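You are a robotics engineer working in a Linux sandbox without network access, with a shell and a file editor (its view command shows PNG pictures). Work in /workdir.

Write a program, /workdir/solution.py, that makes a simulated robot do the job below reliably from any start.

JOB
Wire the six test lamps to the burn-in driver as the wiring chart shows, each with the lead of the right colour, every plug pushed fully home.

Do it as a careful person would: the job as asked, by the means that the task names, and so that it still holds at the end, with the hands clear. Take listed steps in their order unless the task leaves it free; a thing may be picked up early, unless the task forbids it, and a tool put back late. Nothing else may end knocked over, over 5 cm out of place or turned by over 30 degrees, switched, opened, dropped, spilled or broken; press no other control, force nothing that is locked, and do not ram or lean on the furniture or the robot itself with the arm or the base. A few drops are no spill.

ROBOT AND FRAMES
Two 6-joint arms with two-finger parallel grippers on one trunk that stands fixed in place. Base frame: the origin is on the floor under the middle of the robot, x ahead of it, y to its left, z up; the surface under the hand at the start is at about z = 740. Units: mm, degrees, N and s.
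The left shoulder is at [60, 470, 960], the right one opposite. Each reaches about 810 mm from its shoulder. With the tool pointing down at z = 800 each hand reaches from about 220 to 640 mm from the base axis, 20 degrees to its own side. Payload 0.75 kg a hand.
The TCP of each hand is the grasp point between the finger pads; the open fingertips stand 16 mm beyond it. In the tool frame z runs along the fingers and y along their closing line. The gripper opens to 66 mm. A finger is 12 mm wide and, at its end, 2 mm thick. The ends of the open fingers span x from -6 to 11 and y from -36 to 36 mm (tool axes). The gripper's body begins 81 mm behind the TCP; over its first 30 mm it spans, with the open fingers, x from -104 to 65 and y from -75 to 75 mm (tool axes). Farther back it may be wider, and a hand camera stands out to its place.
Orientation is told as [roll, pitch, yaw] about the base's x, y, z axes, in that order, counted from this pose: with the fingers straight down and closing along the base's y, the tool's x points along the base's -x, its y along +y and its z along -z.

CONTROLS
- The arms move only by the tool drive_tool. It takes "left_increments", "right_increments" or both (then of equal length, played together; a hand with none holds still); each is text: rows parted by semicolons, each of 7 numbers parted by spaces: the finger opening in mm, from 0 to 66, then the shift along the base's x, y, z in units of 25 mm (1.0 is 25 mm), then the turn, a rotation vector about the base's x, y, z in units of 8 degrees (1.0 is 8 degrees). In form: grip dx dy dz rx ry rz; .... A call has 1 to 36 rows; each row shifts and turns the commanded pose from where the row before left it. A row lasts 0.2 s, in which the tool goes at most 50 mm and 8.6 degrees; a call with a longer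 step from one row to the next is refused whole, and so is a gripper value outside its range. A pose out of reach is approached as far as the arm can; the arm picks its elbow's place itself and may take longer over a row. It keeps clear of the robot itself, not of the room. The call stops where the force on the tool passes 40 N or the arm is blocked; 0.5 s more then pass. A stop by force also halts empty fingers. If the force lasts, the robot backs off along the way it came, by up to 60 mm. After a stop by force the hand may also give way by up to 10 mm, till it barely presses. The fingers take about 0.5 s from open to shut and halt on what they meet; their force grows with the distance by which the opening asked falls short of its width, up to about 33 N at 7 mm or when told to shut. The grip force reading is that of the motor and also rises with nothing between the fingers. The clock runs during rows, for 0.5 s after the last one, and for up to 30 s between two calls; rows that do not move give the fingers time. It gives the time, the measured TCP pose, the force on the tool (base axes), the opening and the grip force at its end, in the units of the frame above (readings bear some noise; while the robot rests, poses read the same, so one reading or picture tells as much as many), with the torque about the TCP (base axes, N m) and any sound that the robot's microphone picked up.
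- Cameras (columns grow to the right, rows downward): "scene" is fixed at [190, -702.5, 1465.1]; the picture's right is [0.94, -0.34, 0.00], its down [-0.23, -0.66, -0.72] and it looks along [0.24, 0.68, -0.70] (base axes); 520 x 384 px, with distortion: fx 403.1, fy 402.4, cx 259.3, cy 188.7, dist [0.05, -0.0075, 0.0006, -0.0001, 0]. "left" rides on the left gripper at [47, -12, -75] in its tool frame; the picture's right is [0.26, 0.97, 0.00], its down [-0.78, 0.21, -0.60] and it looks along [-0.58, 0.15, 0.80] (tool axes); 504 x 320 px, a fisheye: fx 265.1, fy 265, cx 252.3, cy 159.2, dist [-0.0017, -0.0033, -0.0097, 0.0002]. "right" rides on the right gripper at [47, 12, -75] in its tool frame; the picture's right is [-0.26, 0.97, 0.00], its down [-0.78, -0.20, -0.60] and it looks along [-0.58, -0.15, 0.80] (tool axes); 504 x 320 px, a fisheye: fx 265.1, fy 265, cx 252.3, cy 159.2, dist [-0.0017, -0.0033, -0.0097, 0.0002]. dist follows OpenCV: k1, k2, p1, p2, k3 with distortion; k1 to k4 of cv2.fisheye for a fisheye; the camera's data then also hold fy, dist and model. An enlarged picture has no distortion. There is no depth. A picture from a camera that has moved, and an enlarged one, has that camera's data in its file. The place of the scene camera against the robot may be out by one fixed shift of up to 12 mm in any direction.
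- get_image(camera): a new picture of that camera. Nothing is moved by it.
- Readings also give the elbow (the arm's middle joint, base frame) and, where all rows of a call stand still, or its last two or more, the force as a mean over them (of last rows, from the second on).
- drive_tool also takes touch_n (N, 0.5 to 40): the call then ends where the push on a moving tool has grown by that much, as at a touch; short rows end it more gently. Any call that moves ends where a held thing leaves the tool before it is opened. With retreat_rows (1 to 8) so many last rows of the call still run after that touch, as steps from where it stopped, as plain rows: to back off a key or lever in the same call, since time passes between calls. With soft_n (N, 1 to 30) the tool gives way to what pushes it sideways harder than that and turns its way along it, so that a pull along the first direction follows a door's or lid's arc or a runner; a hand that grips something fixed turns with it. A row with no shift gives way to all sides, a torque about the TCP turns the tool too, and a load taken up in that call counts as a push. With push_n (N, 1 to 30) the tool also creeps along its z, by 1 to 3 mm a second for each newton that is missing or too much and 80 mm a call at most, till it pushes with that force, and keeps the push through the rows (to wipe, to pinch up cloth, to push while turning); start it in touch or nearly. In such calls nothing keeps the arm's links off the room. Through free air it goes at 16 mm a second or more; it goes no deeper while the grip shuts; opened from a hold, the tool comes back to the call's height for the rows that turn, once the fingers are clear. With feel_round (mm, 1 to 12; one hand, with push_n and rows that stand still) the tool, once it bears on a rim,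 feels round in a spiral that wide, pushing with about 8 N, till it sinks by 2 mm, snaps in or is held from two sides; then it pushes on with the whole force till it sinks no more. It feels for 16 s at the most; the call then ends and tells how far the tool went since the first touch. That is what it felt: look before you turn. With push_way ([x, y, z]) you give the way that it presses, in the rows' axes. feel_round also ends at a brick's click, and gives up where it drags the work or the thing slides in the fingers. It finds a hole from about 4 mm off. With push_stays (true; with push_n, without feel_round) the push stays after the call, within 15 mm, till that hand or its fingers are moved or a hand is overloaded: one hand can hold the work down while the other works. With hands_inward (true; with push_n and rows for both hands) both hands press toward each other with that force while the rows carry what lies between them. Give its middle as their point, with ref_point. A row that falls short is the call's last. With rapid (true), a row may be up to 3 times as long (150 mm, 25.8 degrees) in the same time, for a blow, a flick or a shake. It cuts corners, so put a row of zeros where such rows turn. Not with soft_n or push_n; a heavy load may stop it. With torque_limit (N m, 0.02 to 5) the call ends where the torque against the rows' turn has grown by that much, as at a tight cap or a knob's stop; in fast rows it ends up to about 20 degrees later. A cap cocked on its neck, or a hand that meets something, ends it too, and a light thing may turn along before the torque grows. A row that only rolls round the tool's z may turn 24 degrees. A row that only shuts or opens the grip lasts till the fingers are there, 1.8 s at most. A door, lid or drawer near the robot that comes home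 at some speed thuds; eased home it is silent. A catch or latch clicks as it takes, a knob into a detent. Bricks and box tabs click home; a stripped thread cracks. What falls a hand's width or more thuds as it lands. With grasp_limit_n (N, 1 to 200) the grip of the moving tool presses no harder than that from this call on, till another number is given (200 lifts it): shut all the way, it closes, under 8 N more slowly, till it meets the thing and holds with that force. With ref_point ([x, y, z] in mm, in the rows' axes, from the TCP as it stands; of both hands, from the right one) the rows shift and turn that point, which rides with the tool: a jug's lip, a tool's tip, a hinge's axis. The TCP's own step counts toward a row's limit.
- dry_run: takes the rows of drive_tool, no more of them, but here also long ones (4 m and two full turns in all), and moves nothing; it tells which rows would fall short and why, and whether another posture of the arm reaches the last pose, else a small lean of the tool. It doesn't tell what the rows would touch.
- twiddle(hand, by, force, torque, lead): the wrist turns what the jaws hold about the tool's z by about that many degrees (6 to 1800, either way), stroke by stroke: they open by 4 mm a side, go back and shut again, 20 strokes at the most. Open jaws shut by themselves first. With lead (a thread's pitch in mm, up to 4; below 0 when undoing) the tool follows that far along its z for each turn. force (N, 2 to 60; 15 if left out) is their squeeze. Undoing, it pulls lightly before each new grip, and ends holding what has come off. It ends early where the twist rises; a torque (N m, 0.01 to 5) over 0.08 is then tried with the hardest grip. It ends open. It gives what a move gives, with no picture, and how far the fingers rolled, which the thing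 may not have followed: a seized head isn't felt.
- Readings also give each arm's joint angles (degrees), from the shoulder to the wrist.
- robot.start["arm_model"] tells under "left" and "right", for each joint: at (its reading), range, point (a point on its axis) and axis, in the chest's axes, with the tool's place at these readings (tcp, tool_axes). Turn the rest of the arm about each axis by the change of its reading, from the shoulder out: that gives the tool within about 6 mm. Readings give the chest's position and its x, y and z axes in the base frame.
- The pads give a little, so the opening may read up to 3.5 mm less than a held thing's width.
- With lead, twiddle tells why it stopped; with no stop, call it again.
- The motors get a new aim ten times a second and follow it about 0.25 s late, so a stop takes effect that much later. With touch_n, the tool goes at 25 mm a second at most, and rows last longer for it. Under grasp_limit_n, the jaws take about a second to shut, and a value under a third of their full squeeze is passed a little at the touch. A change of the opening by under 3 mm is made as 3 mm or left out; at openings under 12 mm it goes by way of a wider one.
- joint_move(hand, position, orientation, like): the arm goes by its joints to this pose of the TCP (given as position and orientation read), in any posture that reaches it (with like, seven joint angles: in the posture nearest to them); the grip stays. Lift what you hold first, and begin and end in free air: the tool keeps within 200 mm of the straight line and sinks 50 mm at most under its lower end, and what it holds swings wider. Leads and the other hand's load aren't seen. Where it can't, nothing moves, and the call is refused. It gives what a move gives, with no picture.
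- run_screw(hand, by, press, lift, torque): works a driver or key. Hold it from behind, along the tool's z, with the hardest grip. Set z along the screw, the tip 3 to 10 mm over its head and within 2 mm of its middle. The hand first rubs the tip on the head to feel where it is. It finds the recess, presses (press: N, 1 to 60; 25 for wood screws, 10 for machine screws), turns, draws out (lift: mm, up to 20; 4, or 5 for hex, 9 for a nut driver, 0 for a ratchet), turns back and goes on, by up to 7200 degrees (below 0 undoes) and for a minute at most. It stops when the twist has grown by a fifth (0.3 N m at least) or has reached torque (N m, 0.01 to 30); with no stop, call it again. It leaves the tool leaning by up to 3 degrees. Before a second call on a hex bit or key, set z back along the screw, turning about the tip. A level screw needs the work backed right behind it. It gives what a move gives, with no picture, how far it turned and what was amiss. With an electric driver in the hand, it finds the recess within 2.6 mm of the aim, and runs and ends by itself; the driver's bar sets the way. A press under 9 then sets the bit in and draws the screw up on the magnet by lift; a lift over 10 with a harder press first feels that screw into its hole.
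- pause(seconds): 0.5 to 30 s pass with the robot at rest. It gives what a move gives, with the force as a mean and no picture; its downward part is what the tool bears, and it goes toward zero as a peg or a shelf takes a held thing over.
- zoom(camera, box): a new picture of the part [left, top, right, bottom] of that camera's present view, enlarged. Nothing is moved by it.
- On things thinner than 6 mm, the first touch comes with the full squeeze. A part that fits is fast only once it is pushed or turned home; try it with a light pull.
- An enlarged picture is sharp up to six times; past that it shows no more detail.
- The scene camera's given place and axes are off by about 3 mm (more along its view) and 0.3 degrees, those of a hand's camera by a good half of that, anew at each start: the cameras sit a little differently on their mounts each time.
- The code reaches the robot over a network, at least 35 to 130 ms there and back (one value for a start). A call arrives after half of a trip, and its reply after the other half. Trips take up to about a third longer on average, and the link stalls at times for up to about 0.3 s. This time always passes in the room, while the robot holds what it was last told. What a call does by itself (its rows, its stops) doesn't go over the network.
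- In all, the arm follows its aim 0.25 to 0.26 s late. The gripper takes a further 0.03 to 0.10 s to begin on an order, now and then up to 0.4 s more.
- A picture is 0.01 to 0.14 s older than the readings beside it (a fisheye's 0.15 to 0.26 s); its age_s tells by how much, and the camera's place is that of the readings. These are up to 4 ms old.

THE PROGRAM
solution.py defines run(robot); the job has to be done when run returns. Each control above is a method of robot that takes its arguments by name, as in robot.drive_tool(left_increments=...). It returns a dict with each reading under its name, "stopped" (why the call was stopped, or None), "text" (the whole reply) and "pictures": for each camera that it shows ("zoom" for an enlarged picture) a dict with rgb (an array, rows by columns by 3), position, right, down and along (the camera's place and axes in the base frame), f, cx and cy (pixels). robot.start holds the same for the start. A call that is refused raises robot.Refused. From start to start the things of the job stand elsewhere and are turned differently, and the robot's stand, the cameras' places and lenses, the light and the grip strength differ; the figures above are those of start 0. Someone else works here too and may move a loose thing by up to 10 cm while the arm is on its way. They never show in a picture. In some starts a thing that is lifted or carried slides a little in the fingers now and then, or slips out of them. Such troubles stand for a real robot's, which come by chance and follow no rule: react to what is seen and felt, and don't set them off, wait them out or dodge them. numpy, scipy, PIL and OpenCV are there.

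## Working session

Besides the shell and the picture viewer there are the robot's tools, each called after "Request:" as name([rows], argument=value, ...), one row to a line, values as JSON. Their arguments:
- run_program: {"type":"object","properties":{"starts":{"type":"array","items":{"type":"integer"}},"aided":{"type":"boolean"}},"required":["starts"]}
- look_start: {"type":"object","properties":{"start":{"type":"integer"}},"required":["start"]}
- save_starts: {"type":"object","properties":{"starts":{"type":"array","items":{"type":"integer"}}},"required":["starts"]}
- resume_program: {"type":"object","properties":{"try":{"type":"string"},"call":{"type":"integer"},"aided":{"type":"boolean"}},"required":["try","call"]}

Start 0 reads:
time_s: 0.0
left_position: [369.2, 196.0, 1023.7]
left_orientation: [0.5, 0.7, 0.0]
left_contact_force: [-0.6, 0.3, -0.8]
left_moment: [-0.02, -0.02, 0.03]
left_gripper_width: 66.0
left_grip_force: 0.0
left_joint angles: [41.5, 11.2, 0.0, 82.5, 0.1, 87.2, 41.4]
left_elbow: [146.8, 392.7, 1243.0]
right_position: [334.7, -114.7, 993.5]
right_orientation: [-0.7, 0.5, 0.1]
right_contact_force: [-0.8, -0.3, 0.9]
right_moment: [-0.02, 0.04, -0.04]
right_gripper_width: 66.0
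right_grip_force: 0.0
right_joint angles: [52.3, 19.0, 0.0, 77.0, 0.0, 84.9, 52.1]
right_elbow: [154.0, -348.0, 1223.9]
chest position: [0.0, 0.1, 960.0]
chest axes: [[1.0, 0.0, 0.0], [0.0, 1.0, 0.0], [0.0, 0.0, 1.0]]
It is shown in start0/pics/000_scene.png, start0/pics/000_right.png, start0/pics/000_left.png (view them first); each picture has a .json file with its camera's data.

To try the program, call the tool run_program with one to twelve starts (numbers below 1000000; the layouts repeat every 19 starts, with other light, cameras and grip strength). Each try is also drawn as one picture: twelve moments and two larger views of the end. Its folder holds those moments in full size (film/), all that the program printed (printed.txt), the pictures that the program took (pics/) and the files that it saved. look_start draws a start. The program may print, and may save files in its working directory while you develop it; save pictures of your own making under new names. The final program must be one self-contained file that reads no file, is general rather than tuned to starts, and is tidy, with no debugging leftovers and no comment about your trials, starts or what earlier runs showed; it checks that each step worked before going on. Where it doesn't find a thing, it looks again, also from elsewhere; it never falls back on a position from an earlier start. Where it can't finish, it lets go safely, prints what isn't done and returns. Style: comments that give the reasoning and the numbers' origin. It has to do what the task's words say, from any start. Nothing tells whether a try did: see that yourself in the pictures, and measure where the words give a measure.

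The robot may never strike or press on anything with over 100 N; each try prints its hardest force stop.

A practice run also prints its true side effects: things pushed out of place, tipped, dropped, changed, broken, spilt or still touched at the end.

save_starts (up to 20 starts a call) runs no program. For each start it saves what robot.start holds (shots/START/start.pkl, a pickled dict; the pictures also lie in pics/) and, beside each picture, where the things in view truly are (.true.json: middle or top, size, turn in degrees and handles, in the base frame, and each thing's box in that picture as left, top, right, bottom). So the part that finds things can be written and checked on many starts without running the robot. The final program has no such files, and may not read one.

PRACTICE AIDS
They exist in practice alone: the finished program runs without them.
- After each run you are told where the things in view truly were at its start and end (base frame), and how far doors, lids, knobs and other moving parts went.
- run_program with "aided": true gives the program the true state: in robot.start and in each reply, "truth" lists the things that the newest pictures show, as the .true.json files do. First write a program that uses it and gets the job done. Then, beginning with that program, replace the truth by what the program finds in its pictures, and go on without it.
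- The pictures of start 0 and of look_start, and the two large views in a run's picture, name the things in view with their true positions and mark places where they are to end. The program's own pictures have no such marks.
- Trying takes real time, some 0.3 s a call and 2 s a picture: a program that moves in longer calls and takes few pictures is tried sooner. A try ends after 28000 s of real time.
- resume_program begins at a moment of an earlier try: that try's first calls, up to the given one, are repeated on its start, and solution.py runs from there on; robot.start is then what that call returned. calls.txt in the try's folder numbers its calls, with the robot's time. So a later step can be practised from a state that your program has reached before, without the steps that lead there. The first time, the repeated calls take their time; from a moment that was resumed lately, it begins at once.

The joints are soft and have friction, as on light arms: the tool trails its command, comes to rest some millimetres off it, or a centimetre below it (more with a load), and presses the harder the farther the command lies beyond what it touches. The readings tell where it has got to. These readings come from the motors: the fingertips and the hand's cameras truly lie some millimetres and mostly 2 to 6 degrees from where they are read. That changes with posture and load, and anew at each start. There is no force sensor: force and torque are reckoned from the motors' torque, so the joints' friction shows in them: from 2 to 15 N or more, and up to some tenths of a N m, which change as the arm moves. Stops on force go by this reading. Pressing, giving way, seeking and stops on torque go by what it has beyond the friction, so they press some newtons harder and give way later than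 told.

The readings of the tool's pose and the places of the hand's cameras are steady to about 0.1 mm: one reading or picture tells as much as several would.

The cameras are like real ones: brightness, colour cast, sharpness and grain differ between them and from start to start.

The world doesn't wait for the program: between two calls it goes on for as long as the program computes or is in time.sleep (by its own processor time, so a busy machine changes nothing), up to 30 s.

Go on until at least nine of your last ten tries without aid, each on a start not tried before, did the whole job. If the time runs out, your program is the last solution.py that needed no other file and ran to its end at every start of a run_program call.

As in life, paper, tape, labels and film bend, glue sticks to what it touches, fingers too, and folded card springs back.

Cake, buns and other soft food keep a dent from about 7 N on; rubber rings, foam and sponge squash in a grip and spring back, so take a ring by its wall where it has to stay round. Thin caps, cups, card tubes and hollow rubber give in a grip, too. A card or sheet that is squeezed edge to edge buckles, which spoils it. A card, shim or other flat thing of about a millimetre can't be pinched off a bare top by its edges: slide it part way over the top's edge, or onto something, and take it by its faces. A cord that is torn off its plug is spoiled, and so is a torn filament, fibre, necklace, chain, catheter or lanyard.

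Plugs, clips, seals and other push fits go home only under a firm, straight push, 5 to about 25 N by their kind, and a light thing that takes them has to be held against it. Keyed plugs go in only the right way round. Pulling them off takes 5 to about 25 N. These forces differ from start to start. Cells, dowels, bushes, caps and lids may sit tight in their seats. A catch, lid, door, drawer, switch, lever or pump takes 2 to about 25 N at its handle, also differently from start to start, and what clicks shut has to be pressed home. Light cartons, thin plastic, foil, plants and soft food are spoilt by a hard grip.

```bash
cd /workdir; ls -laR . | head -50; cat start0/pics/*.json; nproc; free -g; python3 -V; pip list 2>/dev/null
```

```text
.:
total 16
drwxr-xr-x  4 agent agent 4096 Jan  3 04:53 .
drwxr-xr-x 22 root  root  4096 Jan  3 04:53 ..
drwxr-xr-x  2 agent agent 4096 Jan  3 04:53 pics
drwxr-xr-x  3 agent agent 4096 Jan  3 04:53 start0

./pics:
total 8
drwxr-xr-x 2 agent agent 4096 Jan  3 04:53 .
drwxr-xr-x 4 agent agent 4096 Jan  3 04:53 ..

./start0:
total 12
drwxr-xr-x 3 agent agent 4096 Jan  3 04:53 .
drwxr-xr-x 4 agent agent 4096 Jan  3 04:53 ..
drwxr-xr-x 2 agent agent 4096 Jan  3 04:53 pics

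./start0/pics:
total 888
drwxr-xr-x 2 agent agent   4096 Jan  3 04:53 .
drwxr-xr-x 3 agent agent   4096 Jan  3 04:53 ..
-rw-r--r-- 1 agent agent    273 Jan  1  1970 000_left.json
-rw-r--r-- 1 agent agent 256273 Jan  1  1970 000_left.png
-rw-r--r-- 1 agent agent    276 Jan  1  1970 000_right.json
-rw-r--r-- 1 agent agent 277978 Jan  1  1970 000_right.png
-rw-r--r-- 1 agent agent    272 Jan  1  1970 000_scene.json
-rw-r--r-- 1 agent agent 348602 Jan  1  1970 000_scene.png
{"position": [324.2, 182.1, 1099.9], "right": [-0.2563, 0.9665, 0.0111], "down": [0.7837, 0.2011, 0.5877], "along": [0.5658, 0.1593, -0.809], "f": 265.1, "cx": 252.3, "cy": 159.2, "fy": 265.0, "dist": [-0.0017, -0.0033, -0.0097, 0.0002], "model": "fisheye", "age_s": 0.188}{"position": [288.4, -102.2, 1069.5], "right": [0.2533, 0.9673, -0.0145], "down": [0.7818, -0.1958, 0.5919], "along": [0.5697, -0.1614, -0.8058], "f": 265.1, "cx": 252.3, "cy": 159.2, "fy": 265.0, "dist": [-0.0017, -0.0033, -0.0097, 0.0002], "model": "fisheye", "age_s": 0.23}{"position": [190.0, -702.5, 1465.1], "right": [0.9416, -0.3367, 0.0], "down": [-0.2344, -0.6554, -0.718], "along": [0.2417, 0.676, -0.6961], "f": 403.1, "cx": 259.3, "cy": 188.7, "fy": 402.4, "dist": [0.05, -0.0075, 0.0006, -0.0001, 0], "model": "radial", "age_s": 0.106}2
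               total        used        free      shared  buff/cache   available
Mem:               3           0           3           0           0           3
Swap:              0           0           0
Python 3.13.15
```

View /workdir/start0/pics/000_scene.png

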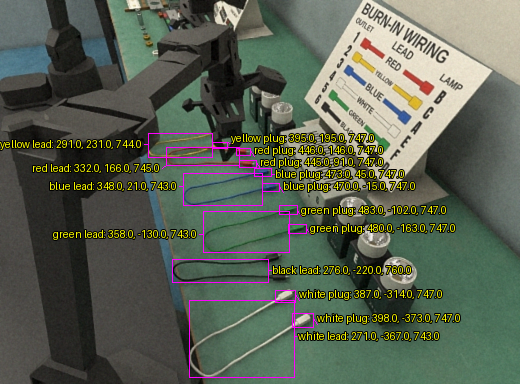

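View /workdir/start0/pics/000_right.png

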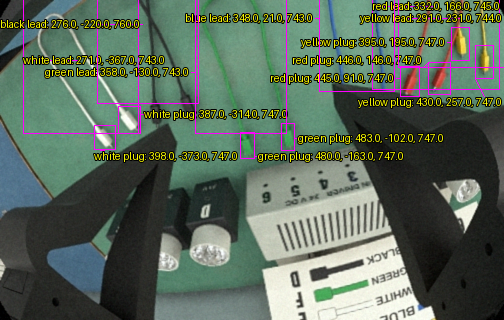

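View /workdir/start0/pics/000_left.png

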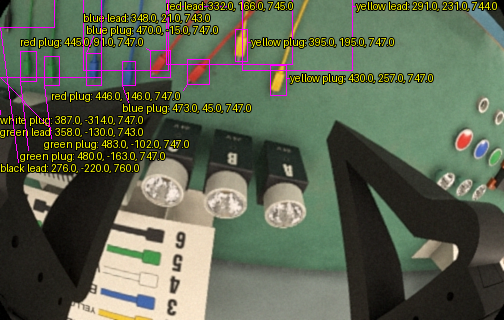

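Request:
save_starts(starts=[0,1,2,3,4,5,6,7,8,9,10,11,12,13,14,15,16,17,18])

```text
shots/0: start.pkl, pics/000_scene.true.json, pics/000_right.true.json, pics/000_left.true.json
shots/1: start.pkl, pics/000_scene.true.json, pics/000_right.true.json, pics/000_left.true.json
shots/2: start.pkl, pics/000_scene.true.json, pics/000_right.true.json, pics/000_left.true.json
shots/3: start.pkl, pics/000_scene.true.json, pics/000_right.true.json, pics/000_left.true.json
shots/4: start.pkl, pics/000_scene.true.json, pics/000_right.true.json, pics/000_left.true.json
shots/5: start.pkl, pics/000_scene.true.json, pics/000_right.true.json, pics/000_left.true.json
shots/6: start.pkl, pics/000_scene.true.json, pics/000_right.true.json, pics/000_left.true.json
shots/7: start.pkl, pics/000_scene.true.json, pics/000_right.true.json, pics/000_left.true.json
shots/8: start.pkl, pics/000_scene.true.json, pics/000_right.true.json, pics/000_left.true.json
shots/9: start.pkl, pics/000_scene.true.json, pics/000_right.true.json, pics/000_left.true.json
shots/10: start.pkl, pics/000_scene.true.json, pics/000_right.true.json, pics/000_left.true.json
shots/11: start.pkl, pics/000_scene.true.json, pics/000_right.true.json, pics/000_left.true.json
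shots/12: start.pkl, pics/000_scene.true.json, pics/000_right.true.json, pics/000_left.true.json
shots/13: start.pkl, pics/000_scene.true.json, pics/000_right.true.json, pics/000_left.true.json
shots/14: start.pkl, pics/000_scene.true.json, pics/000_right.true.json, pics/000_left.true.json
shots/15: start.pkl, pics/000_scene.true.json, pics/000_right.true.json, pics/000_left.true.json
shots/16: start.pkl, pics/000_scene.true.json, pics/000_right.true.json, pics/000_left.true.json
shots/17: start.pkl, pics/000_scene.true.json, pics/000_right.true.json, pics/000_left.true.json
shots/18: start.pkl, pics/000_scene.true.json, pics/000_right.true.json, pics/000_left.true.json
```

```bash
cd /workdir; ls -R shots | head -40; cat shots/0/pics/*scene.true.json; python3 -c "
import numpy, scipy, cv2, PIL; print(numpy.__version__, scipy.__version__, cv2.__version__, PIL.__version__)"; fc-list | head; python3 -c "import matplotlib"; which gcc g++ cc
```

```text
shots:
0
1
10
11
12
13
14
15
16
17
18
2
3
4
5
6
7
8
9

shots/0:
pics
start.pkl

shots/0/pics:
000_left.json
000_left.png
000_left.true.json
000_right.json
000_right.png
000_right.true.json
000_scene.json
000_scene.png
000_scene.true.json

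shots/1:
pics
start.pkl

{"time_s": 0.0, "things": [{"name": "red lead", "centre": [332.0, 166.0, 745.0], "corners": [[427.0, 156.0, 748.0], [258.0, 213.0, 743.0], [248.0, 174.0, 742.0], [426.0, 101.0, 747.0]], "top_z": 749.0, "box": [166, 147, 239, 165]}, {"name": "red plug", "centre": [446.0, 146.0, 747.0], "size": [14.0, 14.0, 46.0], "yaw": -117.0, "tilt": 87, "foot_top_z": [739.0, 755.0], "box": [236, 148, 250, 155]}, {"name": "red plug", "centre": [445.0, 91.0, 747.0], "size": [14.0, 14.0, 46.0], "yaw": -116.0, "tilt": 90, "foot_top_z": [740.0, 754.0], "box": [239, 160, 256, 167]}, {"name": "yellow lead", "centre": [291.0, 231.0, 744.0], "corners": [[409.0, 257.0, 747.0], [211.0, 256.0, 742.0], [209.0, 218.0, 745.0], [375.0, 193.0, 747.0]], "top_z": 747.0, "box": [148, 133, 212, 157]}, {"name": "yellow plug", "centre": [430.0, 257.0, 747.0], "size": [14.0, 14.0, 46.0], "yaw": -90.0, "tilt": 90, "foot_top_z": [740.0, 754.0]}, {"name": "yellow plug", "centre": [395.0, 195.0, 747.0], "size": [14.0, 14.0, 46.0], "yaw": -84.0, "tilt": 90, "foot_top_z": [740.0, 754.0], "box": [212, 142, 227, 148]}, {"name": "blue lead", "centre": [348.0, 21.0, 743.0], "corners": [[452.0, 46.0, 747.0], [270.0, 52.0, 742.0], [265.0, 3.0, 742.0], [449.0, -14.0, 747.0]], "top_z": 747.0, "box": [183, 173, 262, 205]}, {"name": "blue plug", "centre": [473.0, 45.0, 747.0], "size": [14.0, 14.0, 46.0], "yaw": -93.0, "tilt": 90, "foot_top_z": [740.0, 754.0], "box": [254, 168, 271, 176]}, {"name": "blue plug", "centre": [470.0, -15.0, 747.0], "size": [14.0, 14.0, 46.0], "yaw": -93.0, "tilt": 90, "foot_top_z": [740.0, 754.0], "box": [262, 183, 279, 191]}, {"name": "white lead", "centre": [271.0, -367.0, 743.0], "corners": [[378.0, -377.0, 747.0], [367.0, -318.0, 747.0], [187.0, -360.0, 742.0], [204.0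, -409.0, 742.0]], "top_z": 747.0, "box": [189, 300, 294, 377]}, {"name": "white plug", "centre": [387.0, -314.0, 747.0], "size": [14.0, 14.0, 46.0], "yaw": -79.0, "tilt": 90, "foot_top_z": [740.0, 754.0], "box": [275, 290, 295, 302]}, {"name": "white plug", "centre": [398.0, -373.0, 747.0], "size": [14.0, 14.0, 46.0], "yaw": -79.0, "tilt": 90, "foot_top_z": [740.0, 754.0], "box": [292, 313, 313, 327]}, {"name": "green lead", "centre": [358.0, -130.0, 743.0], "corners": [[459.0, -162.0, 747.0], [462.0, -102.0, 747.0], [277.0, -105.0, 742.0], [282.0, -157.0, 742.0]], "top_z": 747.0, "box": [203, 211, 289, 252]}, {"name": "green plug", "centre": [483.0, -102.0, 747.0], "size": [14.0, 14.0, 46.0], "yaw": -91.0, "tilt": 90, "foot_top_z": [740.0, 754.0], "box": [279, 205, 297, 214]}, {"name": "green plug", "centre": [480.0, -163.0, 747.0], "size": [14.0, 14.0, 46.0], "yaw": -92.0, "tilt": 90, "foot_top_z": [740.0, 754.0], "box": [288, 224, 306, 233]}, {"name": "black lead", "centre": [276.0, -220.0, 760.0], "corners": [[375.0, -220.0, 747.0], [190.0, -205.0, 778.0], [190.0, -205.0, 778.0], [372.0, -263.0, 747.0]], "top_z": 799.0, "box": [172, 259, 268, 282]}]}2.3.5 1.16.1 4.12.0 12.3.0bash: fc-list: command not found
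Traceback (most recent call last):
  File "<string>", line 1, in <module>
    import matplotlib
ModuleNotFoundError: No module named 'matplotlib'
which: no gcc in (/usr/local/sbin:/usr/local/bin:/usr/sbin:/usr/bin:/sbin:/bin)
which: no g++ in (/usr/local/sbin:/usr/local/bin:/usr/sbin:/usr/bin:/sbin:/bin)
which: no cc in (/usr/local/sbin:/usr/local/bin:/usr/sbin:/usr/bin:/sbin:/bin)
```

```bash
cd /workdir; mkdir -p tmp tools; cat > tools/mont.py <<'E'
import sys, cv2, numpy as np
def mont(files, out, cols=3, scale=1.0, labels=None):
    ims=[cv2.imread(f) if isinstance(f,str) else f for f in files]
    ims=[cv2.resize(i,None,fx=scale,fy=scale,interpolation=cv2.INTER_CUBIC if scale>1 else cv2.INTER_AREA) for i in ims]
    h=max(i.shape[0] for i in ims); w=max(i.shape[1] for i in ims)
    rows=(len(ims)+cols-1)//cols
    M=np.zeros((rows*h,cols*w,3),np.uint8)
    for k,i in enumerate(ims):
        r,c=divmod(k,cols); M[r*h:r*h+i.shape[0],c*w:c*w+i.shape[1]]=i
        if labels: cv2.putText(M,str(labels[k]),(c*w+3,r*h+14),0,0.45,(0,255,255),1,cv2.LINE_AA)
    cv2.imwrite(out,M)
if __name__=="__main__":
    mont(sys.argv[4:],sys.argv[1],int(sys.argv[2]),float(sys.argv[3]),labels=[f[-22:] for f in sys.argv[4:]])
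E
python3 tools/mont.py tmp/a.png 3 1 shots/{0,1,2,3,4,5,6,7,8}/pics/000_scene.png
python3 - <<'E'
import pickle,json
s=pickle.load(open('/workdir/shots/0/start.pkl','rb'))
for k,v in s.items():
    if k!='pictures': print(k,':',v)
for c in ['left','right']:
    for t in json.load(open(f'/workdir/shots/0/pics/000_{c}.true.json'))['things']:
        if 'plug' not in t['name'] and 'lead' not in t['name']: print(t)
names=set()
import glob
for f in glob.glob('/workdir/shots/*/pics/*.true.json'):
    for t in json.load(open(f))['things']: names.add(t['name'])
print(names)
E
```

```text
stopped : None
text : time_s: 0.0
left_position: [369.2, 196.0, 1023.7]
left_orientation: [0.5, 0.7, 0.0]
left_contact_force: [-0.6, 0.3, -0.8]
left_moment: [-0.02, -0.02, 0.03]
left_gripper_width: 66.0
left_grip_force: 0.0
left_joint angles: [41.5, 11.2, 0.0, 82.5, 0.1, 87.2, 41.4]
left_elbow: [146.8, 392.7, 1243.0]
right_position: [334.7, -114.7, 993.5]
right_orientation: [-0.7, 0.5, 0.1]
right_contact_force: [-0.8, -0.3, 0.9]
right_moment: [-0.02, 0.04, -0.04]
right_gripper_width: 66.0
right_grip_force: 0.0
right_joint angles: [52.3, 19.0, 0.0, 77.0, 0.0, 84.9, 52.1]
right_elbow: [154.0, -348.0, 1223.9]
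chest position: [0.0, 0.1, 960.0]
chest axes: [[1.0, 0.0, 0.0], [0.0, 1.0, 0.0], [0.0, 0.0, 1.0]]
time_s : 0.0
left_position : [369.2, 196.0, 1023.7]
left_orientation : [0.5, 0.7, 0.0]
left_contact_force : [-0.6, 0.3, -0.8]
left_moment : [-0.02, -0.02, 0.03]
left_gripper_width : 66.0
left_grip_force : 0.0
left_joint angles : [41.5, 11.2, 0.0, 82.5, 0.1, 87.2, 41.4]
left_elbow : [146.8, 392.7, 1243.0]
right_position : [334.7, -114.7, 993.5]
right_orientation : [-0.7, 0.5, 0.1]
right_contact_force : [-0.8, -0.3, 0.9]
right_moment : [-0.02, 0.04, -0.04]
right_gripper_width : 66.0
right_grip_force : 0.0
right_joint angles : [52.3, 19.0, 0.0, 77.0, 0.0, 84.9, 52.1]
right_elbow : [154.0, -348.0, 1223.9]
chest position : [0.0, 0.1, 960.0]
chest axes : [[1.0, 0.0, 0.0], [0.0, 1.0, 0.0], [0.0, 0.0, 1.0]]
arm_model : {'left': {'at': [41.49, 11.22, 0.0, 82.48, 0.14, 87.17, 41.45], 'range': [[-175.0, 175.0], [-104.0, 70.0], [0.0, 0.0], [2.0, 178.0], [-175.0, 175.0], [-105.0, 126.0], [-175.0, 175.0]], 'point': [[60.0, 470.0, -48.0], [60.0, 470.0, 0.0], [60.0, 470.0, 0.0], [147.5, 392.6, 282.7], [297.0, 260.4, 269.8], [371.8, 194.3, 263.3], [370.4, 195.2, 158.6]], 'axis': [[0.0, 0.0, -1.0], [0.6625, 0.7491, 0.0], [0.0, 0.0, 0.0], [0.6625, 0.7491, 0.0], [-0.7475, 0.6611, 0.0646], [0.6624, 0.7492, -0.0024], [0.013, -0.0083, 0.9999]], 'slides': [False, False, False, False, False, False, False], 'tcp': [369.2, 195.9, 63.6], 'tool_axes': [[-0.9999, -0.0003, 0.0122], [-0.0002, 1.0, 0.0083], [-0.0122, 0.0083, -0.9999]]}, 'right': {'at': [52.31, 18.97, 0.0, 77.01, -0.01, 84.89, 52.11], 'range': [[-175.0, 175.0], [-104.0, 70.0], [0.0, 0.0], [2.0, 178.0], [-175.0, 175.0], [-105.0, 126.0], [-175.0, 175.0]], 'point': [[60.0, -470.0, -48.1], [60.0, -470.0, 0.0], [60.0, -470.0, 0.0], [154.1, -348.3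, 264.4], [275.7, -190.9, 243.5], [336.5, -112.2, 233.1], [335.5, -113.4, 128.4]], 'axis': [[0.0, 0.0, 1.0], [-0.7913, 0.6114, 0.0], [0.0, 0.0, 0.0], [-0.7913, 0.6114, 0.0], [0.6081, 0.787, -0.1041], [-0.7913, 0.6114, -0.0003], [-0.009, -0.0121, -0.9999]], 'slides': [False, False, False, False, False, False, False], 'tcp': [334.8, -114.6, 33.4], 'tool_axes': [[-1.0, -0.0025, 0.0082], [-0.0026, 0.9999, -0.012], [-0.0082, -0.0121, -0.9999]]}}
{'blue lead', 'red lead', 'white plug', 'green lead', 'red plug', 'black lead', 'white lead', 'blue plug', 'yellow lead', 'green plug', 'yellow plug'}
```

View /workdir/tmp/a.png

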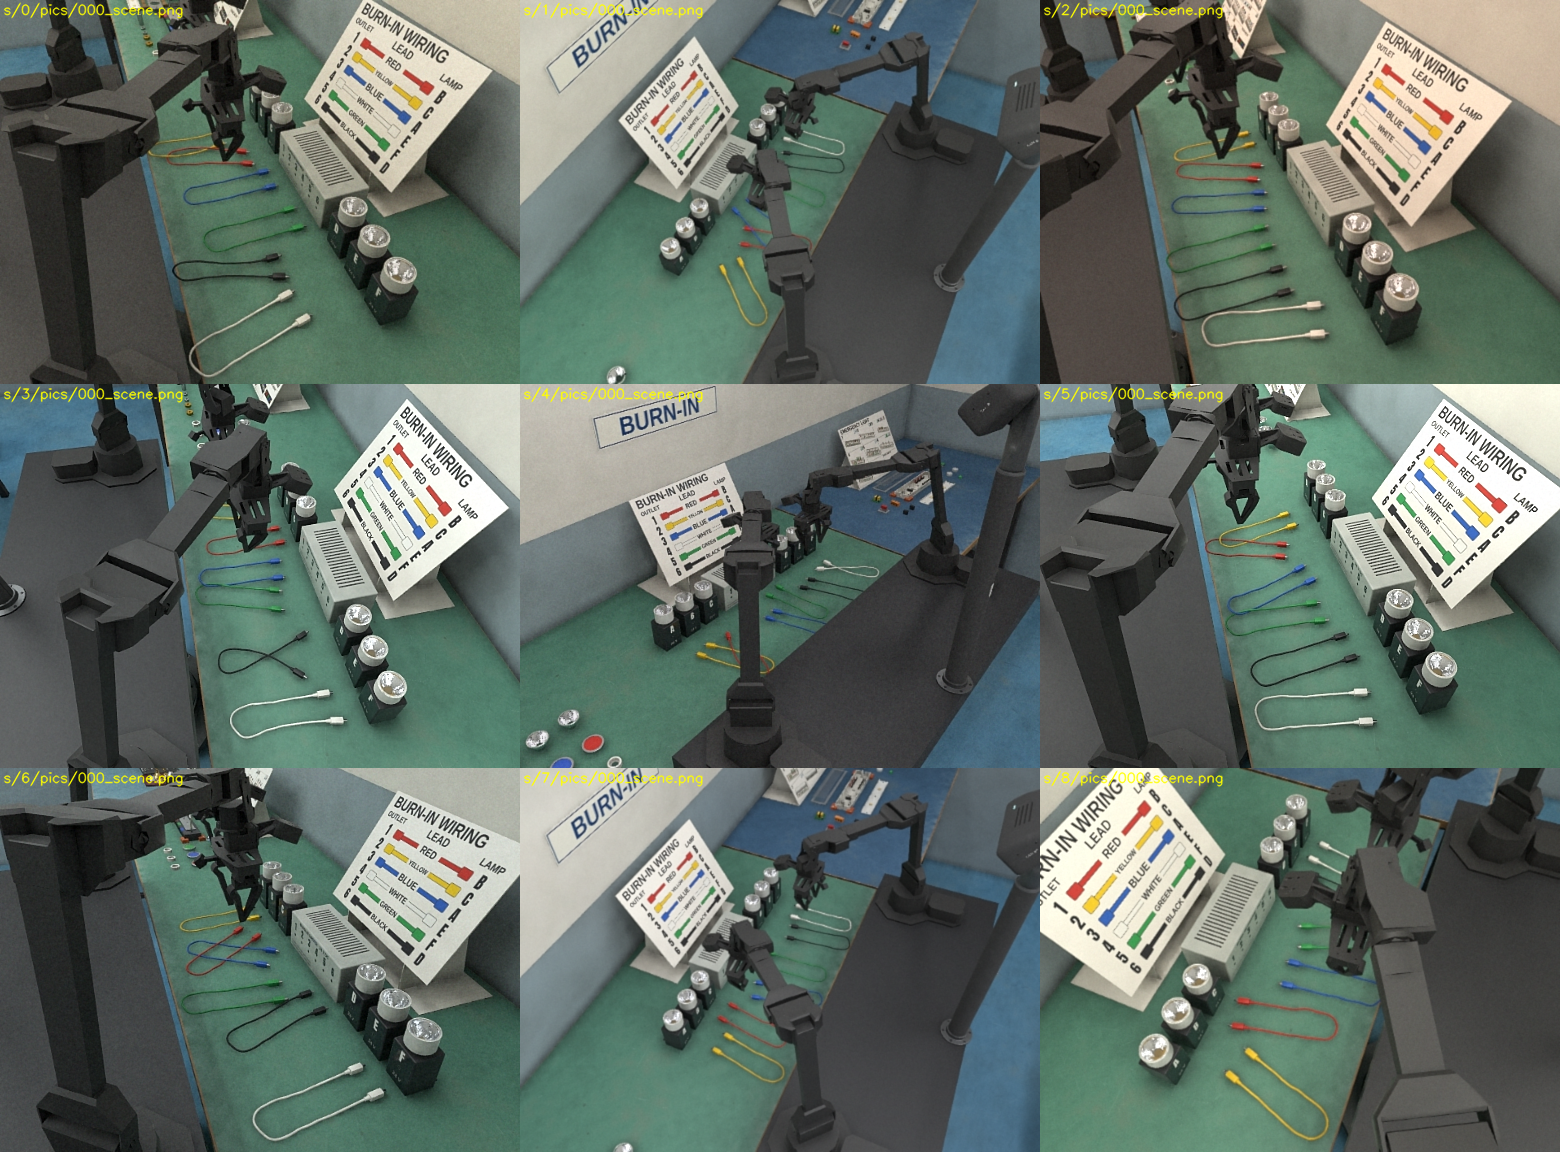

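```bash
cd /workdir; python3 tools/mont.py tmp/a.png 3 1 shots/{9,10,11,12,13,14,15,16,17,18}/pics/000_scene.png
python3 - <<'E'
import json,glob,pickle
for s in range(19):
    d={}
    for f in glob.glob(f'/workdir/shots/{s}/pics/*.true.json'):
        for t in json.load(open(f))['things']:
            if 'plug' in t['name']: d[(t['name'],tuple(t['centre']))]=t
    st=pickle.load(open(f'/workdir/shots/{s}/start.pkl','rb'))
    print(s,st['left_position'],st['right_position'],st['chest position'])
    print('   ',' '.join(f"{k[0][0]}({k[1][0]:.0f},{k[1][1]:.0f},{k[1][2]:.0f},{t['yaw']+90:.0f})" for k,t in sorted(d.items(),key=lambda a:-a[0][1][1])))
E
```

```text
0 [369.2, 196.0, 1023.7] [334.7, -114.7, 993.5] [0.0, 0.1, 960.0]
    y(430,257,747,0) y(395,195,747,6) r(446,146,747,-27) r(445,91,747,-26) b(473,45,747,-3) b(470,-15,747,-3) g(483,-102,747,-1) g(480,-163,747,-2) w(387,-314,747,11) w(398,-373,747,11)
1 [335.2, 115.0, 1022.0] [371.7, -190.8, 994.9] [-0.2, -0.0, 959.9]
    y(420,249,747,-36) y(385,200,747,-36) r(402,140,747,18) r(421,84,747,18) b(493,43,747,-22) b(471,-13,747,-22) g(456,-103,747,0) g(455,-163,747,0) w(480,-318,747,7) w(488,-378,747,7)
2 [315.6, 161.5, 1058.3] [328.6, -131.7, 1057.7] [-0.1, 0.1, 959.9]
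    y(480,318,747,0) y(479,258,747,0) r(469,157,747,-27) r(442,104,747,-27) b(442,48,747,-19) b(423,-9,747,-19) g(404,-71,747,-3) g(401,-131,747,-3) w(440,-308,747,-17) w(423,-365,747,-17)
3 [327.2, 136.6, 1037.3] [337.2, -108.5, 1042.5] [0.1, 0.0, 960.2]
    y(409,296,747,-21) y(387,240,747,-22) r(482,176,747,1) r(483,116,747,0) b(451,48,747,-6) b(443,-12,747,-7) g(423,-50,747,-19) g(413,-110,747,-21) w(457,-348,747,-4) w(465,-409,747,-11)
4 [326.7, 137.8, 1033.3] [333.0, -121.6, 994.0] [-0.0, 0.1, 960.1]
    y(434,279,747,15) y(444,232,747,28) r(434,167,747,-35) r(418,107,747,-34) b(390,20,747,17) b(395,-24,747,20) g(470,-76,747,8) g(474,-135,747,0) w(433,-325,747,224) w(438,-373,748,179)
5 [325.2, 142.2, 1016.6] [271.3, -102.9, 1072.1] [-0.1, 0.0, 960.0]
    y(442,247,747,9) y(449,189,747,6) r(401,121,747,-23) r(384,75,747,-22) b(421,16,747,19) b(434,-36,747,13) g(415,-106,747,-8) g(416,-162,747,-11) w(437,-356,747,-14) w(423,-414,747,-14)
6 [378.7, 178.0, 994.4] [318.0, -156.5, 1021.0] [-0.1, -0.1, 960.2]
    y(478,284,747,0) y(478,224,747,-1) r(413,176,747,32) r(449,125,747,33) b(465,55,747,-34) b(422,6,747,-32) g(423,-71,747,-9) g(413,-131,747,-9) w(477,-353,747,5) w(481,-413,747,5)
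7 [379.7, 175.4, 994.8] [318.7, -155.5, 1028.5] [0.0, -0.1, 960.0]
    y(431,292,747,-8) y(422,232,747,-8) r(470,183,747,-7) r(463,123,747,-7) b(409,63,747,13) b(422,4,747,13) g(438,-71,747,4) g(442,-131,747,4) w(435,-331,747,3) w(438,-391,747,3)
8 [275.3, 91.3, 1064.3] [270.9, -103.4, 1064.4] [0.0, 0.3, 960.1]
    y(432,274,747,-16) y(415,216,747,-16) r(468,171,747,13) r(482,112,747,13) b(406,39,747,8) b(414,-21,747,8) g(403,-73,747,21) g(425,-129,747,21) w(485,-338,747,-9) w(475,-397,747,-9)
9 [334.5, 116.6, 994.2] [328.7, -132.1, 994.4] [-0.2, 0.3, 960.0]
    y(484,316,747,-25) y(459,261,747,-25) r(434,137,747,1) r(411,67,747,-4) b(441,33,747,-11) b(430,-24,747,-17) g(486,-97,747,3) g(488,-155,747,-1) w(440,-359,747,8) w(449,-418,747,8)
10 [368.0, 199.3, 1028.7] [331.2, -123.1, 994.9] [-0.2, -0.0, 960.0]
    y(465,323,747,-22) y(443,267,747,-22) r(444,173,747,29) r(472,120,747,28) b(437,48,747,8) b(442,-2,747,7) g(437,-62,747,10) g(448,-122,747,10) w(409,-298,747,20) w(429,-355,747,20)
11 [308.4, 175.4, 1062.6] [340.2, -98.5, 1025.7] [-0.0, 0.1, 960.1]
    y(444,319,747,19) y(463,263,747,19) r(420,138,747,2) r(422,78,747,2) b(451,13,747,11) b(463,-46,747,11) g(468,-99,747,2) g(470,-159,747,2) w(464,-291,747,-3) w(460,-351,747,-3)
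12 [332.4, 121.5, 1020.9] [331.2, -126.3, 1046.0] [0.0, -0.1, 960.1]
    y(447,304,747,7) y(454,244,747,7) r(387,165,747,24) r(415,113,747,22) b(423,41,747,-3) b(417,-19,747,-6) g(472,-67,747,-4) g(468,-127,747,-4) w(408,-337,747,-17) w(410,-389,747,-13)
13 [379.8, 175.4, 994.2] [372.7, -189.1, 1015.5] [-0.1, -0.0, 960.1]
    y(384,257,747,18) y(403,200,747,19) r(441,148,747,-19) r(412,92,747,-11) b(467,45,747,5) b(472,-14,747,5) g(465,-80,747,7) g(472,-140,747,7) w(358,-315,747,39) w(395,-362,747,38)
14 [310.1, 172.0, 1057.6] [323.2, -144.5, 1047.0] [0.2, 0.0, 959.8]
    y(401,293,747,-25) y(375,239,747,-25) r(423,162,747,20) r(444,106,747,20) b(418,64,747,11) b(429,5,747,11) g(455,-45,747,13) g(468,-103,747,13) w(461,-317,747,6) w(468,-377,747,6)
15 [320.4, 151.2, 1062.3] [323.6, -144.8, 1063.0] [-0.2, 0.1, 960.1]
    y(392,250,747,-19) y(372,193,747,-19) r(464,170,747,5) r(468,110,747,5) b(410,40,747,16) b(417,-1,747,4) g(480,-14,747,-1) g(478,-74,747,-2) w(460,-290,747,1) w(460,-350,747,1)
16 [271.8, 102.3, 1068.9] [310.4, -170.6, 1067.5] [-0.0, 0.1, 960.1]
    y(386,267,747,-32) y(354,216,747,-32) r(416,165,747,2) r(418,105,747,2) b(482,25,747,-4) b(478,-35,747,-4) g(472,-103,747,7) g(487,-144,747,7) w(463,-335,747,-7) w(456,-394,747,-7)
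17 [311.8, 167.8, 1049.4] [328.7, -130.6, 993.8] [-0.0, -0.1, 960.1]
    y(445,274,747,-1) y(444,213,747,-1) r(413,133,747,-11) r(401,74,747,-11) b(400,23,747,16) b(419,-33,747,15) g(420,-79,747,-16) g(407,-137,747,-10) w(443,-355,747,-8) w(434,-414,747,-8)
18 [261.3, 127.4, 1089.4] [339.1, -104.1, 1041.3] [0.0, -0.1, 960.0]
    y(430,290,747,3) y(432,230,747,3) r(440,181,747,-9) r(431,121,747,-9) b(494,92,747,-18) b(475,35,747,-18) g(431,-106,747,9) g(435,-165,747,4) w(437,-308,747,16) w(454,-366,747,16)
```

View /workdir/tmp/a.png

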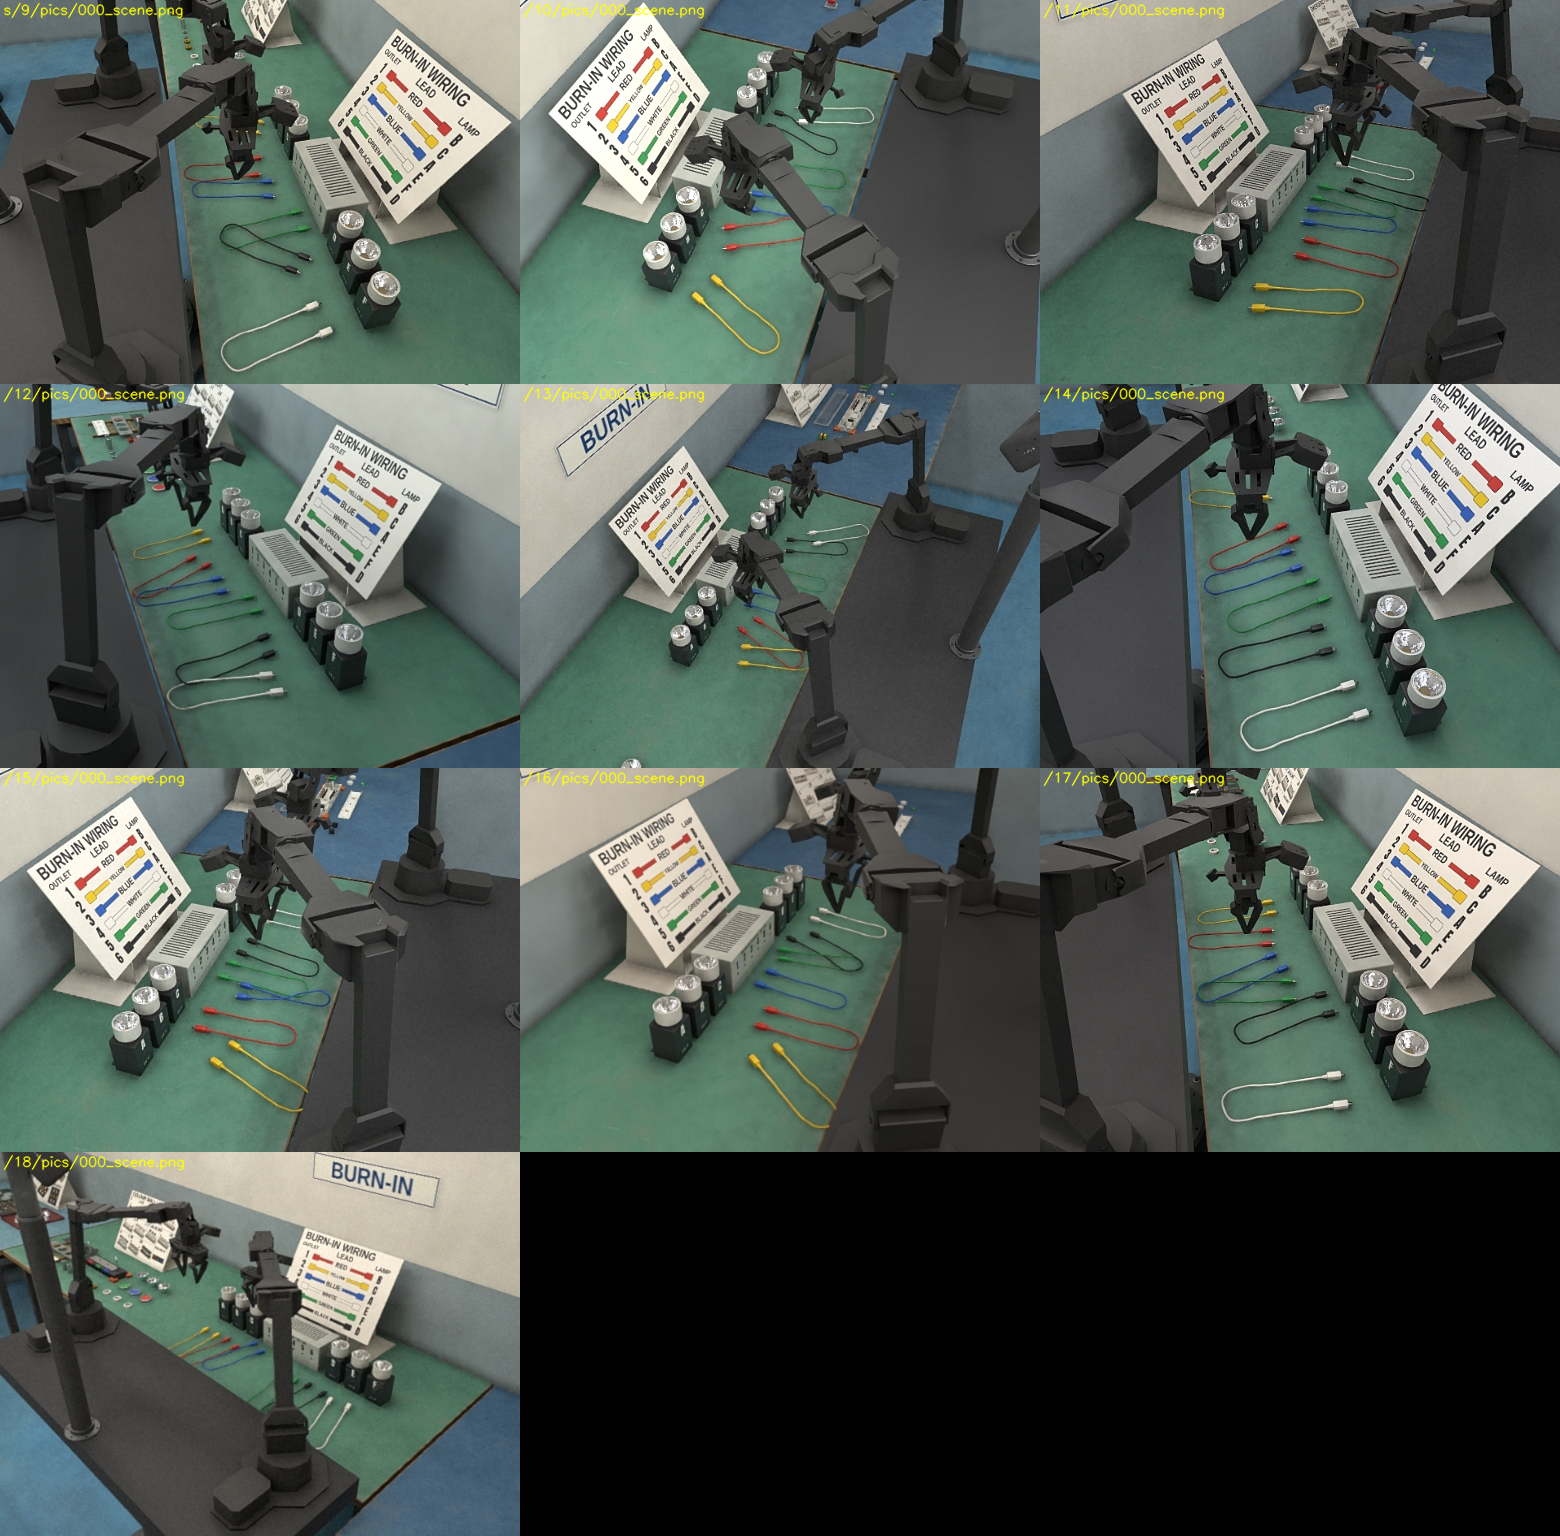

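```bash
cd /workdir; cat > solution.py <<'E'
import numpy as np, pickle, os, sys, time
from scipy.spatial.transform import Rotation as Rot
R0=np.diag([-1.,1,-1])
def rot(rpy): return Rot.from_euler('xyz',rpy,degrees=True).as_matrix()@R0
def run(robot):
    print(os.getcwd(), sys.version, os.cpu_count())
    cmd={h:[np.array(robot.start[h+'_position']),rot(robot.start[h+'_orientation'])] for h in ('left','right')}
    log=[]
    def go(h,p,rpy,g=66,step=30,**k):
        p=np.array(p,float);R=rot(rpy)
        d=p-cmd[h][0]; w=Rot.from_matrix(R@cmd[h][1].T).as_rotvec(degrees=True)
        n=int(max(1,np.ceil(np.linalg.norm(d)/step),np.ceil(np.linalg.norm(w)/6)))
        row=' '.join('%.4f'%v for v in [g,*(d/n/25),*(w/n/8)])
        r=robot.drive_tool(**{h+'_increments':';'.join([row]*n)},**k)
        cmd[h]=[p,R]
        print('GO',h,p,rpy,'->',r[h+'_position'],r[h+'_orientation'],r[h+'_contact_force'],r[h+'_joint angles'],r['stopped'],list(r.get('pictures',{})),r['time_s'])
        log.append(r); return r
    def img(c):
        r=robot.get_image(camera=c); log.append(r); return r
    def zoom(c,b):
        r=robot.zoom(camera=c,box=b); log.append(r); 
        z=r['pictures']['zoom']; print({k:(v if k!='rgb' else v.shape) for k,v in z.items()}, r.get('time_s'));return r
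    r=go('left',[350,300,950],[0,0,0]); print(r['text'])
    go('right',[430,-60,900],[0,-25,0])
    r=img('right'); print(r['text']); print(r.keys())
    go('right',[500,-60,800],[0,-25,0])
    go('right',[500,-60,800],[0,-25,0])
    img('right')
    r=zoom('right',[150,60,400,220]); print(r['text'])
    zoom('right',[0,0,504,320])
    zoom('right',[250,100,334,153])
    go('right',[500,-290,800],[0,-25,0])
    img('right')
    zoom('right',[150,60,400,220])
    go('right',[500,-290,800],[0,-25,0],g=14)
    img('right')
    go('right',[500,-290,800],[0,-25,0],g=0)
    img('right')
    go('right',[398,-373,790],[0,-25,11],g=40)
    img('right')
    zoom('right',[150,60,400,220])
    go('right',[398,-373,790],[0,0,60],g=66)
    img('right')
    zoom('right',[150,20,400,180])
    go('left',[500,150,800],[0,-25,0])
    img('left')
    zoom('left',[100,60,350,220])
    zoom('scene',[270,130,430,330])
    pickle.dump(log,open('log.pkl','wb'))
E
```

```text
(no output)
```

Request:
run_program(starts=[0], aided=true)

```text
start 0: the program ran to its end; ended at 19 s after 26 calls; force stops 0; side effects: none; picture: runs/002_start0/film.png
truly, at the start (base frame, mm): red lead middle [332.0, 166.0, 745.0]; red plug middle [446.0, 146.0, 747.0], turned -117.0 degrees; red plug middle [445.0, 91.0, 747.0], turned -116.0 degrees; yellow lead middle [291.0, 231.0, 744.0]; yellow plug middle [430.0, 257.0, 747.0], turned -90.0 degrees; yellow plug middle [395.0, 195.0, 747.0], turned -84.0 degrees; blue lead middle [348.0, 21.0, 743.0]; blue plug middle [473.0, 45.0, 747.0], turned -93.0 degrees; blue plug middle [470.0, -15.0, 747.0], turned -93.0 degrees; white lead middle [271.0, -367.0, 743.0]; white plug middle [387.0, -314.0, 747.0], turned -79.0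 degrees; white plug middle [398.0, -373.0, 747.0], turned -79.0 degrees; green lead middle [358.0, -130.0, 743.0]; green plug middle [483.0, -102.0, 747.0], turned -91.0 degrees; green plug middle [480.0, -163.0, 747.0], turned -92.0 degrees; black lead middle [276.0, -220.0, 760.0]
truly, at the end (base frame, mm): red lead middle [332.0, 166.0, 745.0]; red plug middle [446.0, 146.0, 747.0], turned -117.0 degrees; red plug middle [445.0, 91.0, 747.0], turned -116.0 degrees; yellow lead middle [291.0, 231.0, 744.0]; yellow plug middle [430.0, 257.0, 747.0], turned -90.0 degrees; yellow plug middle [395.0, 195.0, 747.0], turned -84.0 degrees; blue lead middle [348.0, 21.0, 743.0]; blue plug middle [473.0, 45.0, 747.0], turned -93.0 degrees; blue plug middle [470.0, -15.0, 747.0], turned -93.0 degrees; white lead middle [271.0, -367.0, 743.0]; white plug middle [387.0, -314.0, 747.0], turned -79.0 degrees; white plug middle [398.0, -373.0, 747.0], turned -79.0 degrees; green lead middle [358.0, -130.0, 743.0]; green plug middle [483.0, -102.0, 747.0], turned -91.0 degrees; green plug middle [480.0, -163.0, 747.0], turned -92.0 degrees; black lead middle [276.0, -220.0, 760.0]
 None
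{'position': array([420.1, -52.4, 847.8]), 'right': array([0.228, 0.968, 0.105]), 'down': array([ 0.4562, -0.2015,  0.8668]), 'along': array([ 0.8601, -0.1497, -0.4875]), 'f': 1513.1, 'cx': 13.3, 'cy': 447.1, 'age_s': 0.239, 'rgb': (504, 504, 3)} None
GO right [ 500. -290.  800.] [0, -25, 0] -> [493.6, -290.6, 791.5] [-0.2, -23.9, 0.4] [14.0, 7.5, -7.2] [27.0, 28.2, 0.0, 109.6, -27.7, 23.2, 50.3] None [] 8.5
{'position': array([ 419.7, -280.1,  841.9]), 'right': array([0.2284, 0.9684, 0.1005]), 'down': array([ 0.4703, -0.2001,  0.8595]), 'along': array([ 0.8525, -0.149 , -0.5011]), 'f': 462.5, 'cx': 198.0, 'cy': 293.8, 'age_s': 0.229, 'rgb': (504, 504, 3)} None
GO right [ 500. -290.  800.] [0, -25, 0] -> [493.6, -292.1, 791.7] [-0.1, -23.9, 0.4] [8.9, 4.3, -8.0] [26.8, 28.1, 0.0, 109.7, -27.7, 23.0, 50.2] None [] 9.8
GO right [ 500. -290.  800.] [0, -25, 0] -> [493.6, -292.1, 791.7] [-0.1, -23.9, 0.4] [9.8, 4.9, -9.1] [26.8, 28.1, 0.0, 109.7, -27.7, 23.0, 50.2] None [] 10.7
GO right [ 398. -373.  790.] [0, -25, 11] -> [394.5, -372.0, 787.9] [0.7, -24.2, 11.1] [11.4, 4.7, -7.0] [17.4, 14.0, 0.0, 138.9, -31.6, 3.6, 37.2] None [] 12.5
{'position': array([ 319.2, -376.5,  837.8]), 'right': array([0.0373, 0.9926, 0.1155]), 'down': array([ 0.497 , -0.1187,  0.8596]), 'along': array([ 0.867 ,  0.0253, -0.4977]), 'f': 462.5, 'cx': 198.0, 'cy': 293.8, 'age_s': 0.235, 'rgb': (504, 504, 3)} None
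GO right [ 398. -373.  790.] [0, 0, 60] -> [394.0, -374.5, 795.8] [1.5, -0.2, 59.4] [-13.4, -3.5, 2.9] [15.2, 19.3, 0.0, 120.1, 1.9, 41.5, -45.6] None [] 15.4
{'position': array([ 362. , -410.4,  871.9]), 'right': array([-0.7024,  0.7113,  0.0277]), 'down': array([0.585 , 0.5547, 0.5916]), 'along': array([ 0.4054,  0.4318, -0.8057]), 'f': 435.8, 'cx': 197.1, 'cy': 377.3, 'age_s': 0.25, 'rgb': (504, 504, 3)} None
GO left [500. 150. 800.] [0, -25, 0] -> [495.0, 154.3, 800.1] [0.2, -24.6, 0.1] [-12.5, 10.7, 4.4] [42.0, 38.0, 0.0, 88.3, -27.0, 38.2, 61.2] None [] 18.3
{'position': array([421.6, 140.5, 849.8]), 'right': array([-0.2342,  0.9664, -0.1067]), 'down': array([0.4564, 0.2062, 0.8655]), 'along': array([ 0.8584,  0.154 , -0.4893]), 'f': 460.4, 'cx': 316.4, 'cy': 294.1, 'age_s': 0.179, 'rgb': (504, 504, 3)} None
{'position': array([ 190. , -702.5, 1465.1]), 'right': array([ 0.9416, -0.3367,  0.    ]), 'down': array([-0.2344, -0.6554, -0.718 ]), 'along': array([ 0.2417,  0.676 , -0.6961]), 'f': 778.8, 'cx': 86.2, 'cy': 113.5, 'age_s': 0.085, 'rgb': (385, 520, 3)} None
```

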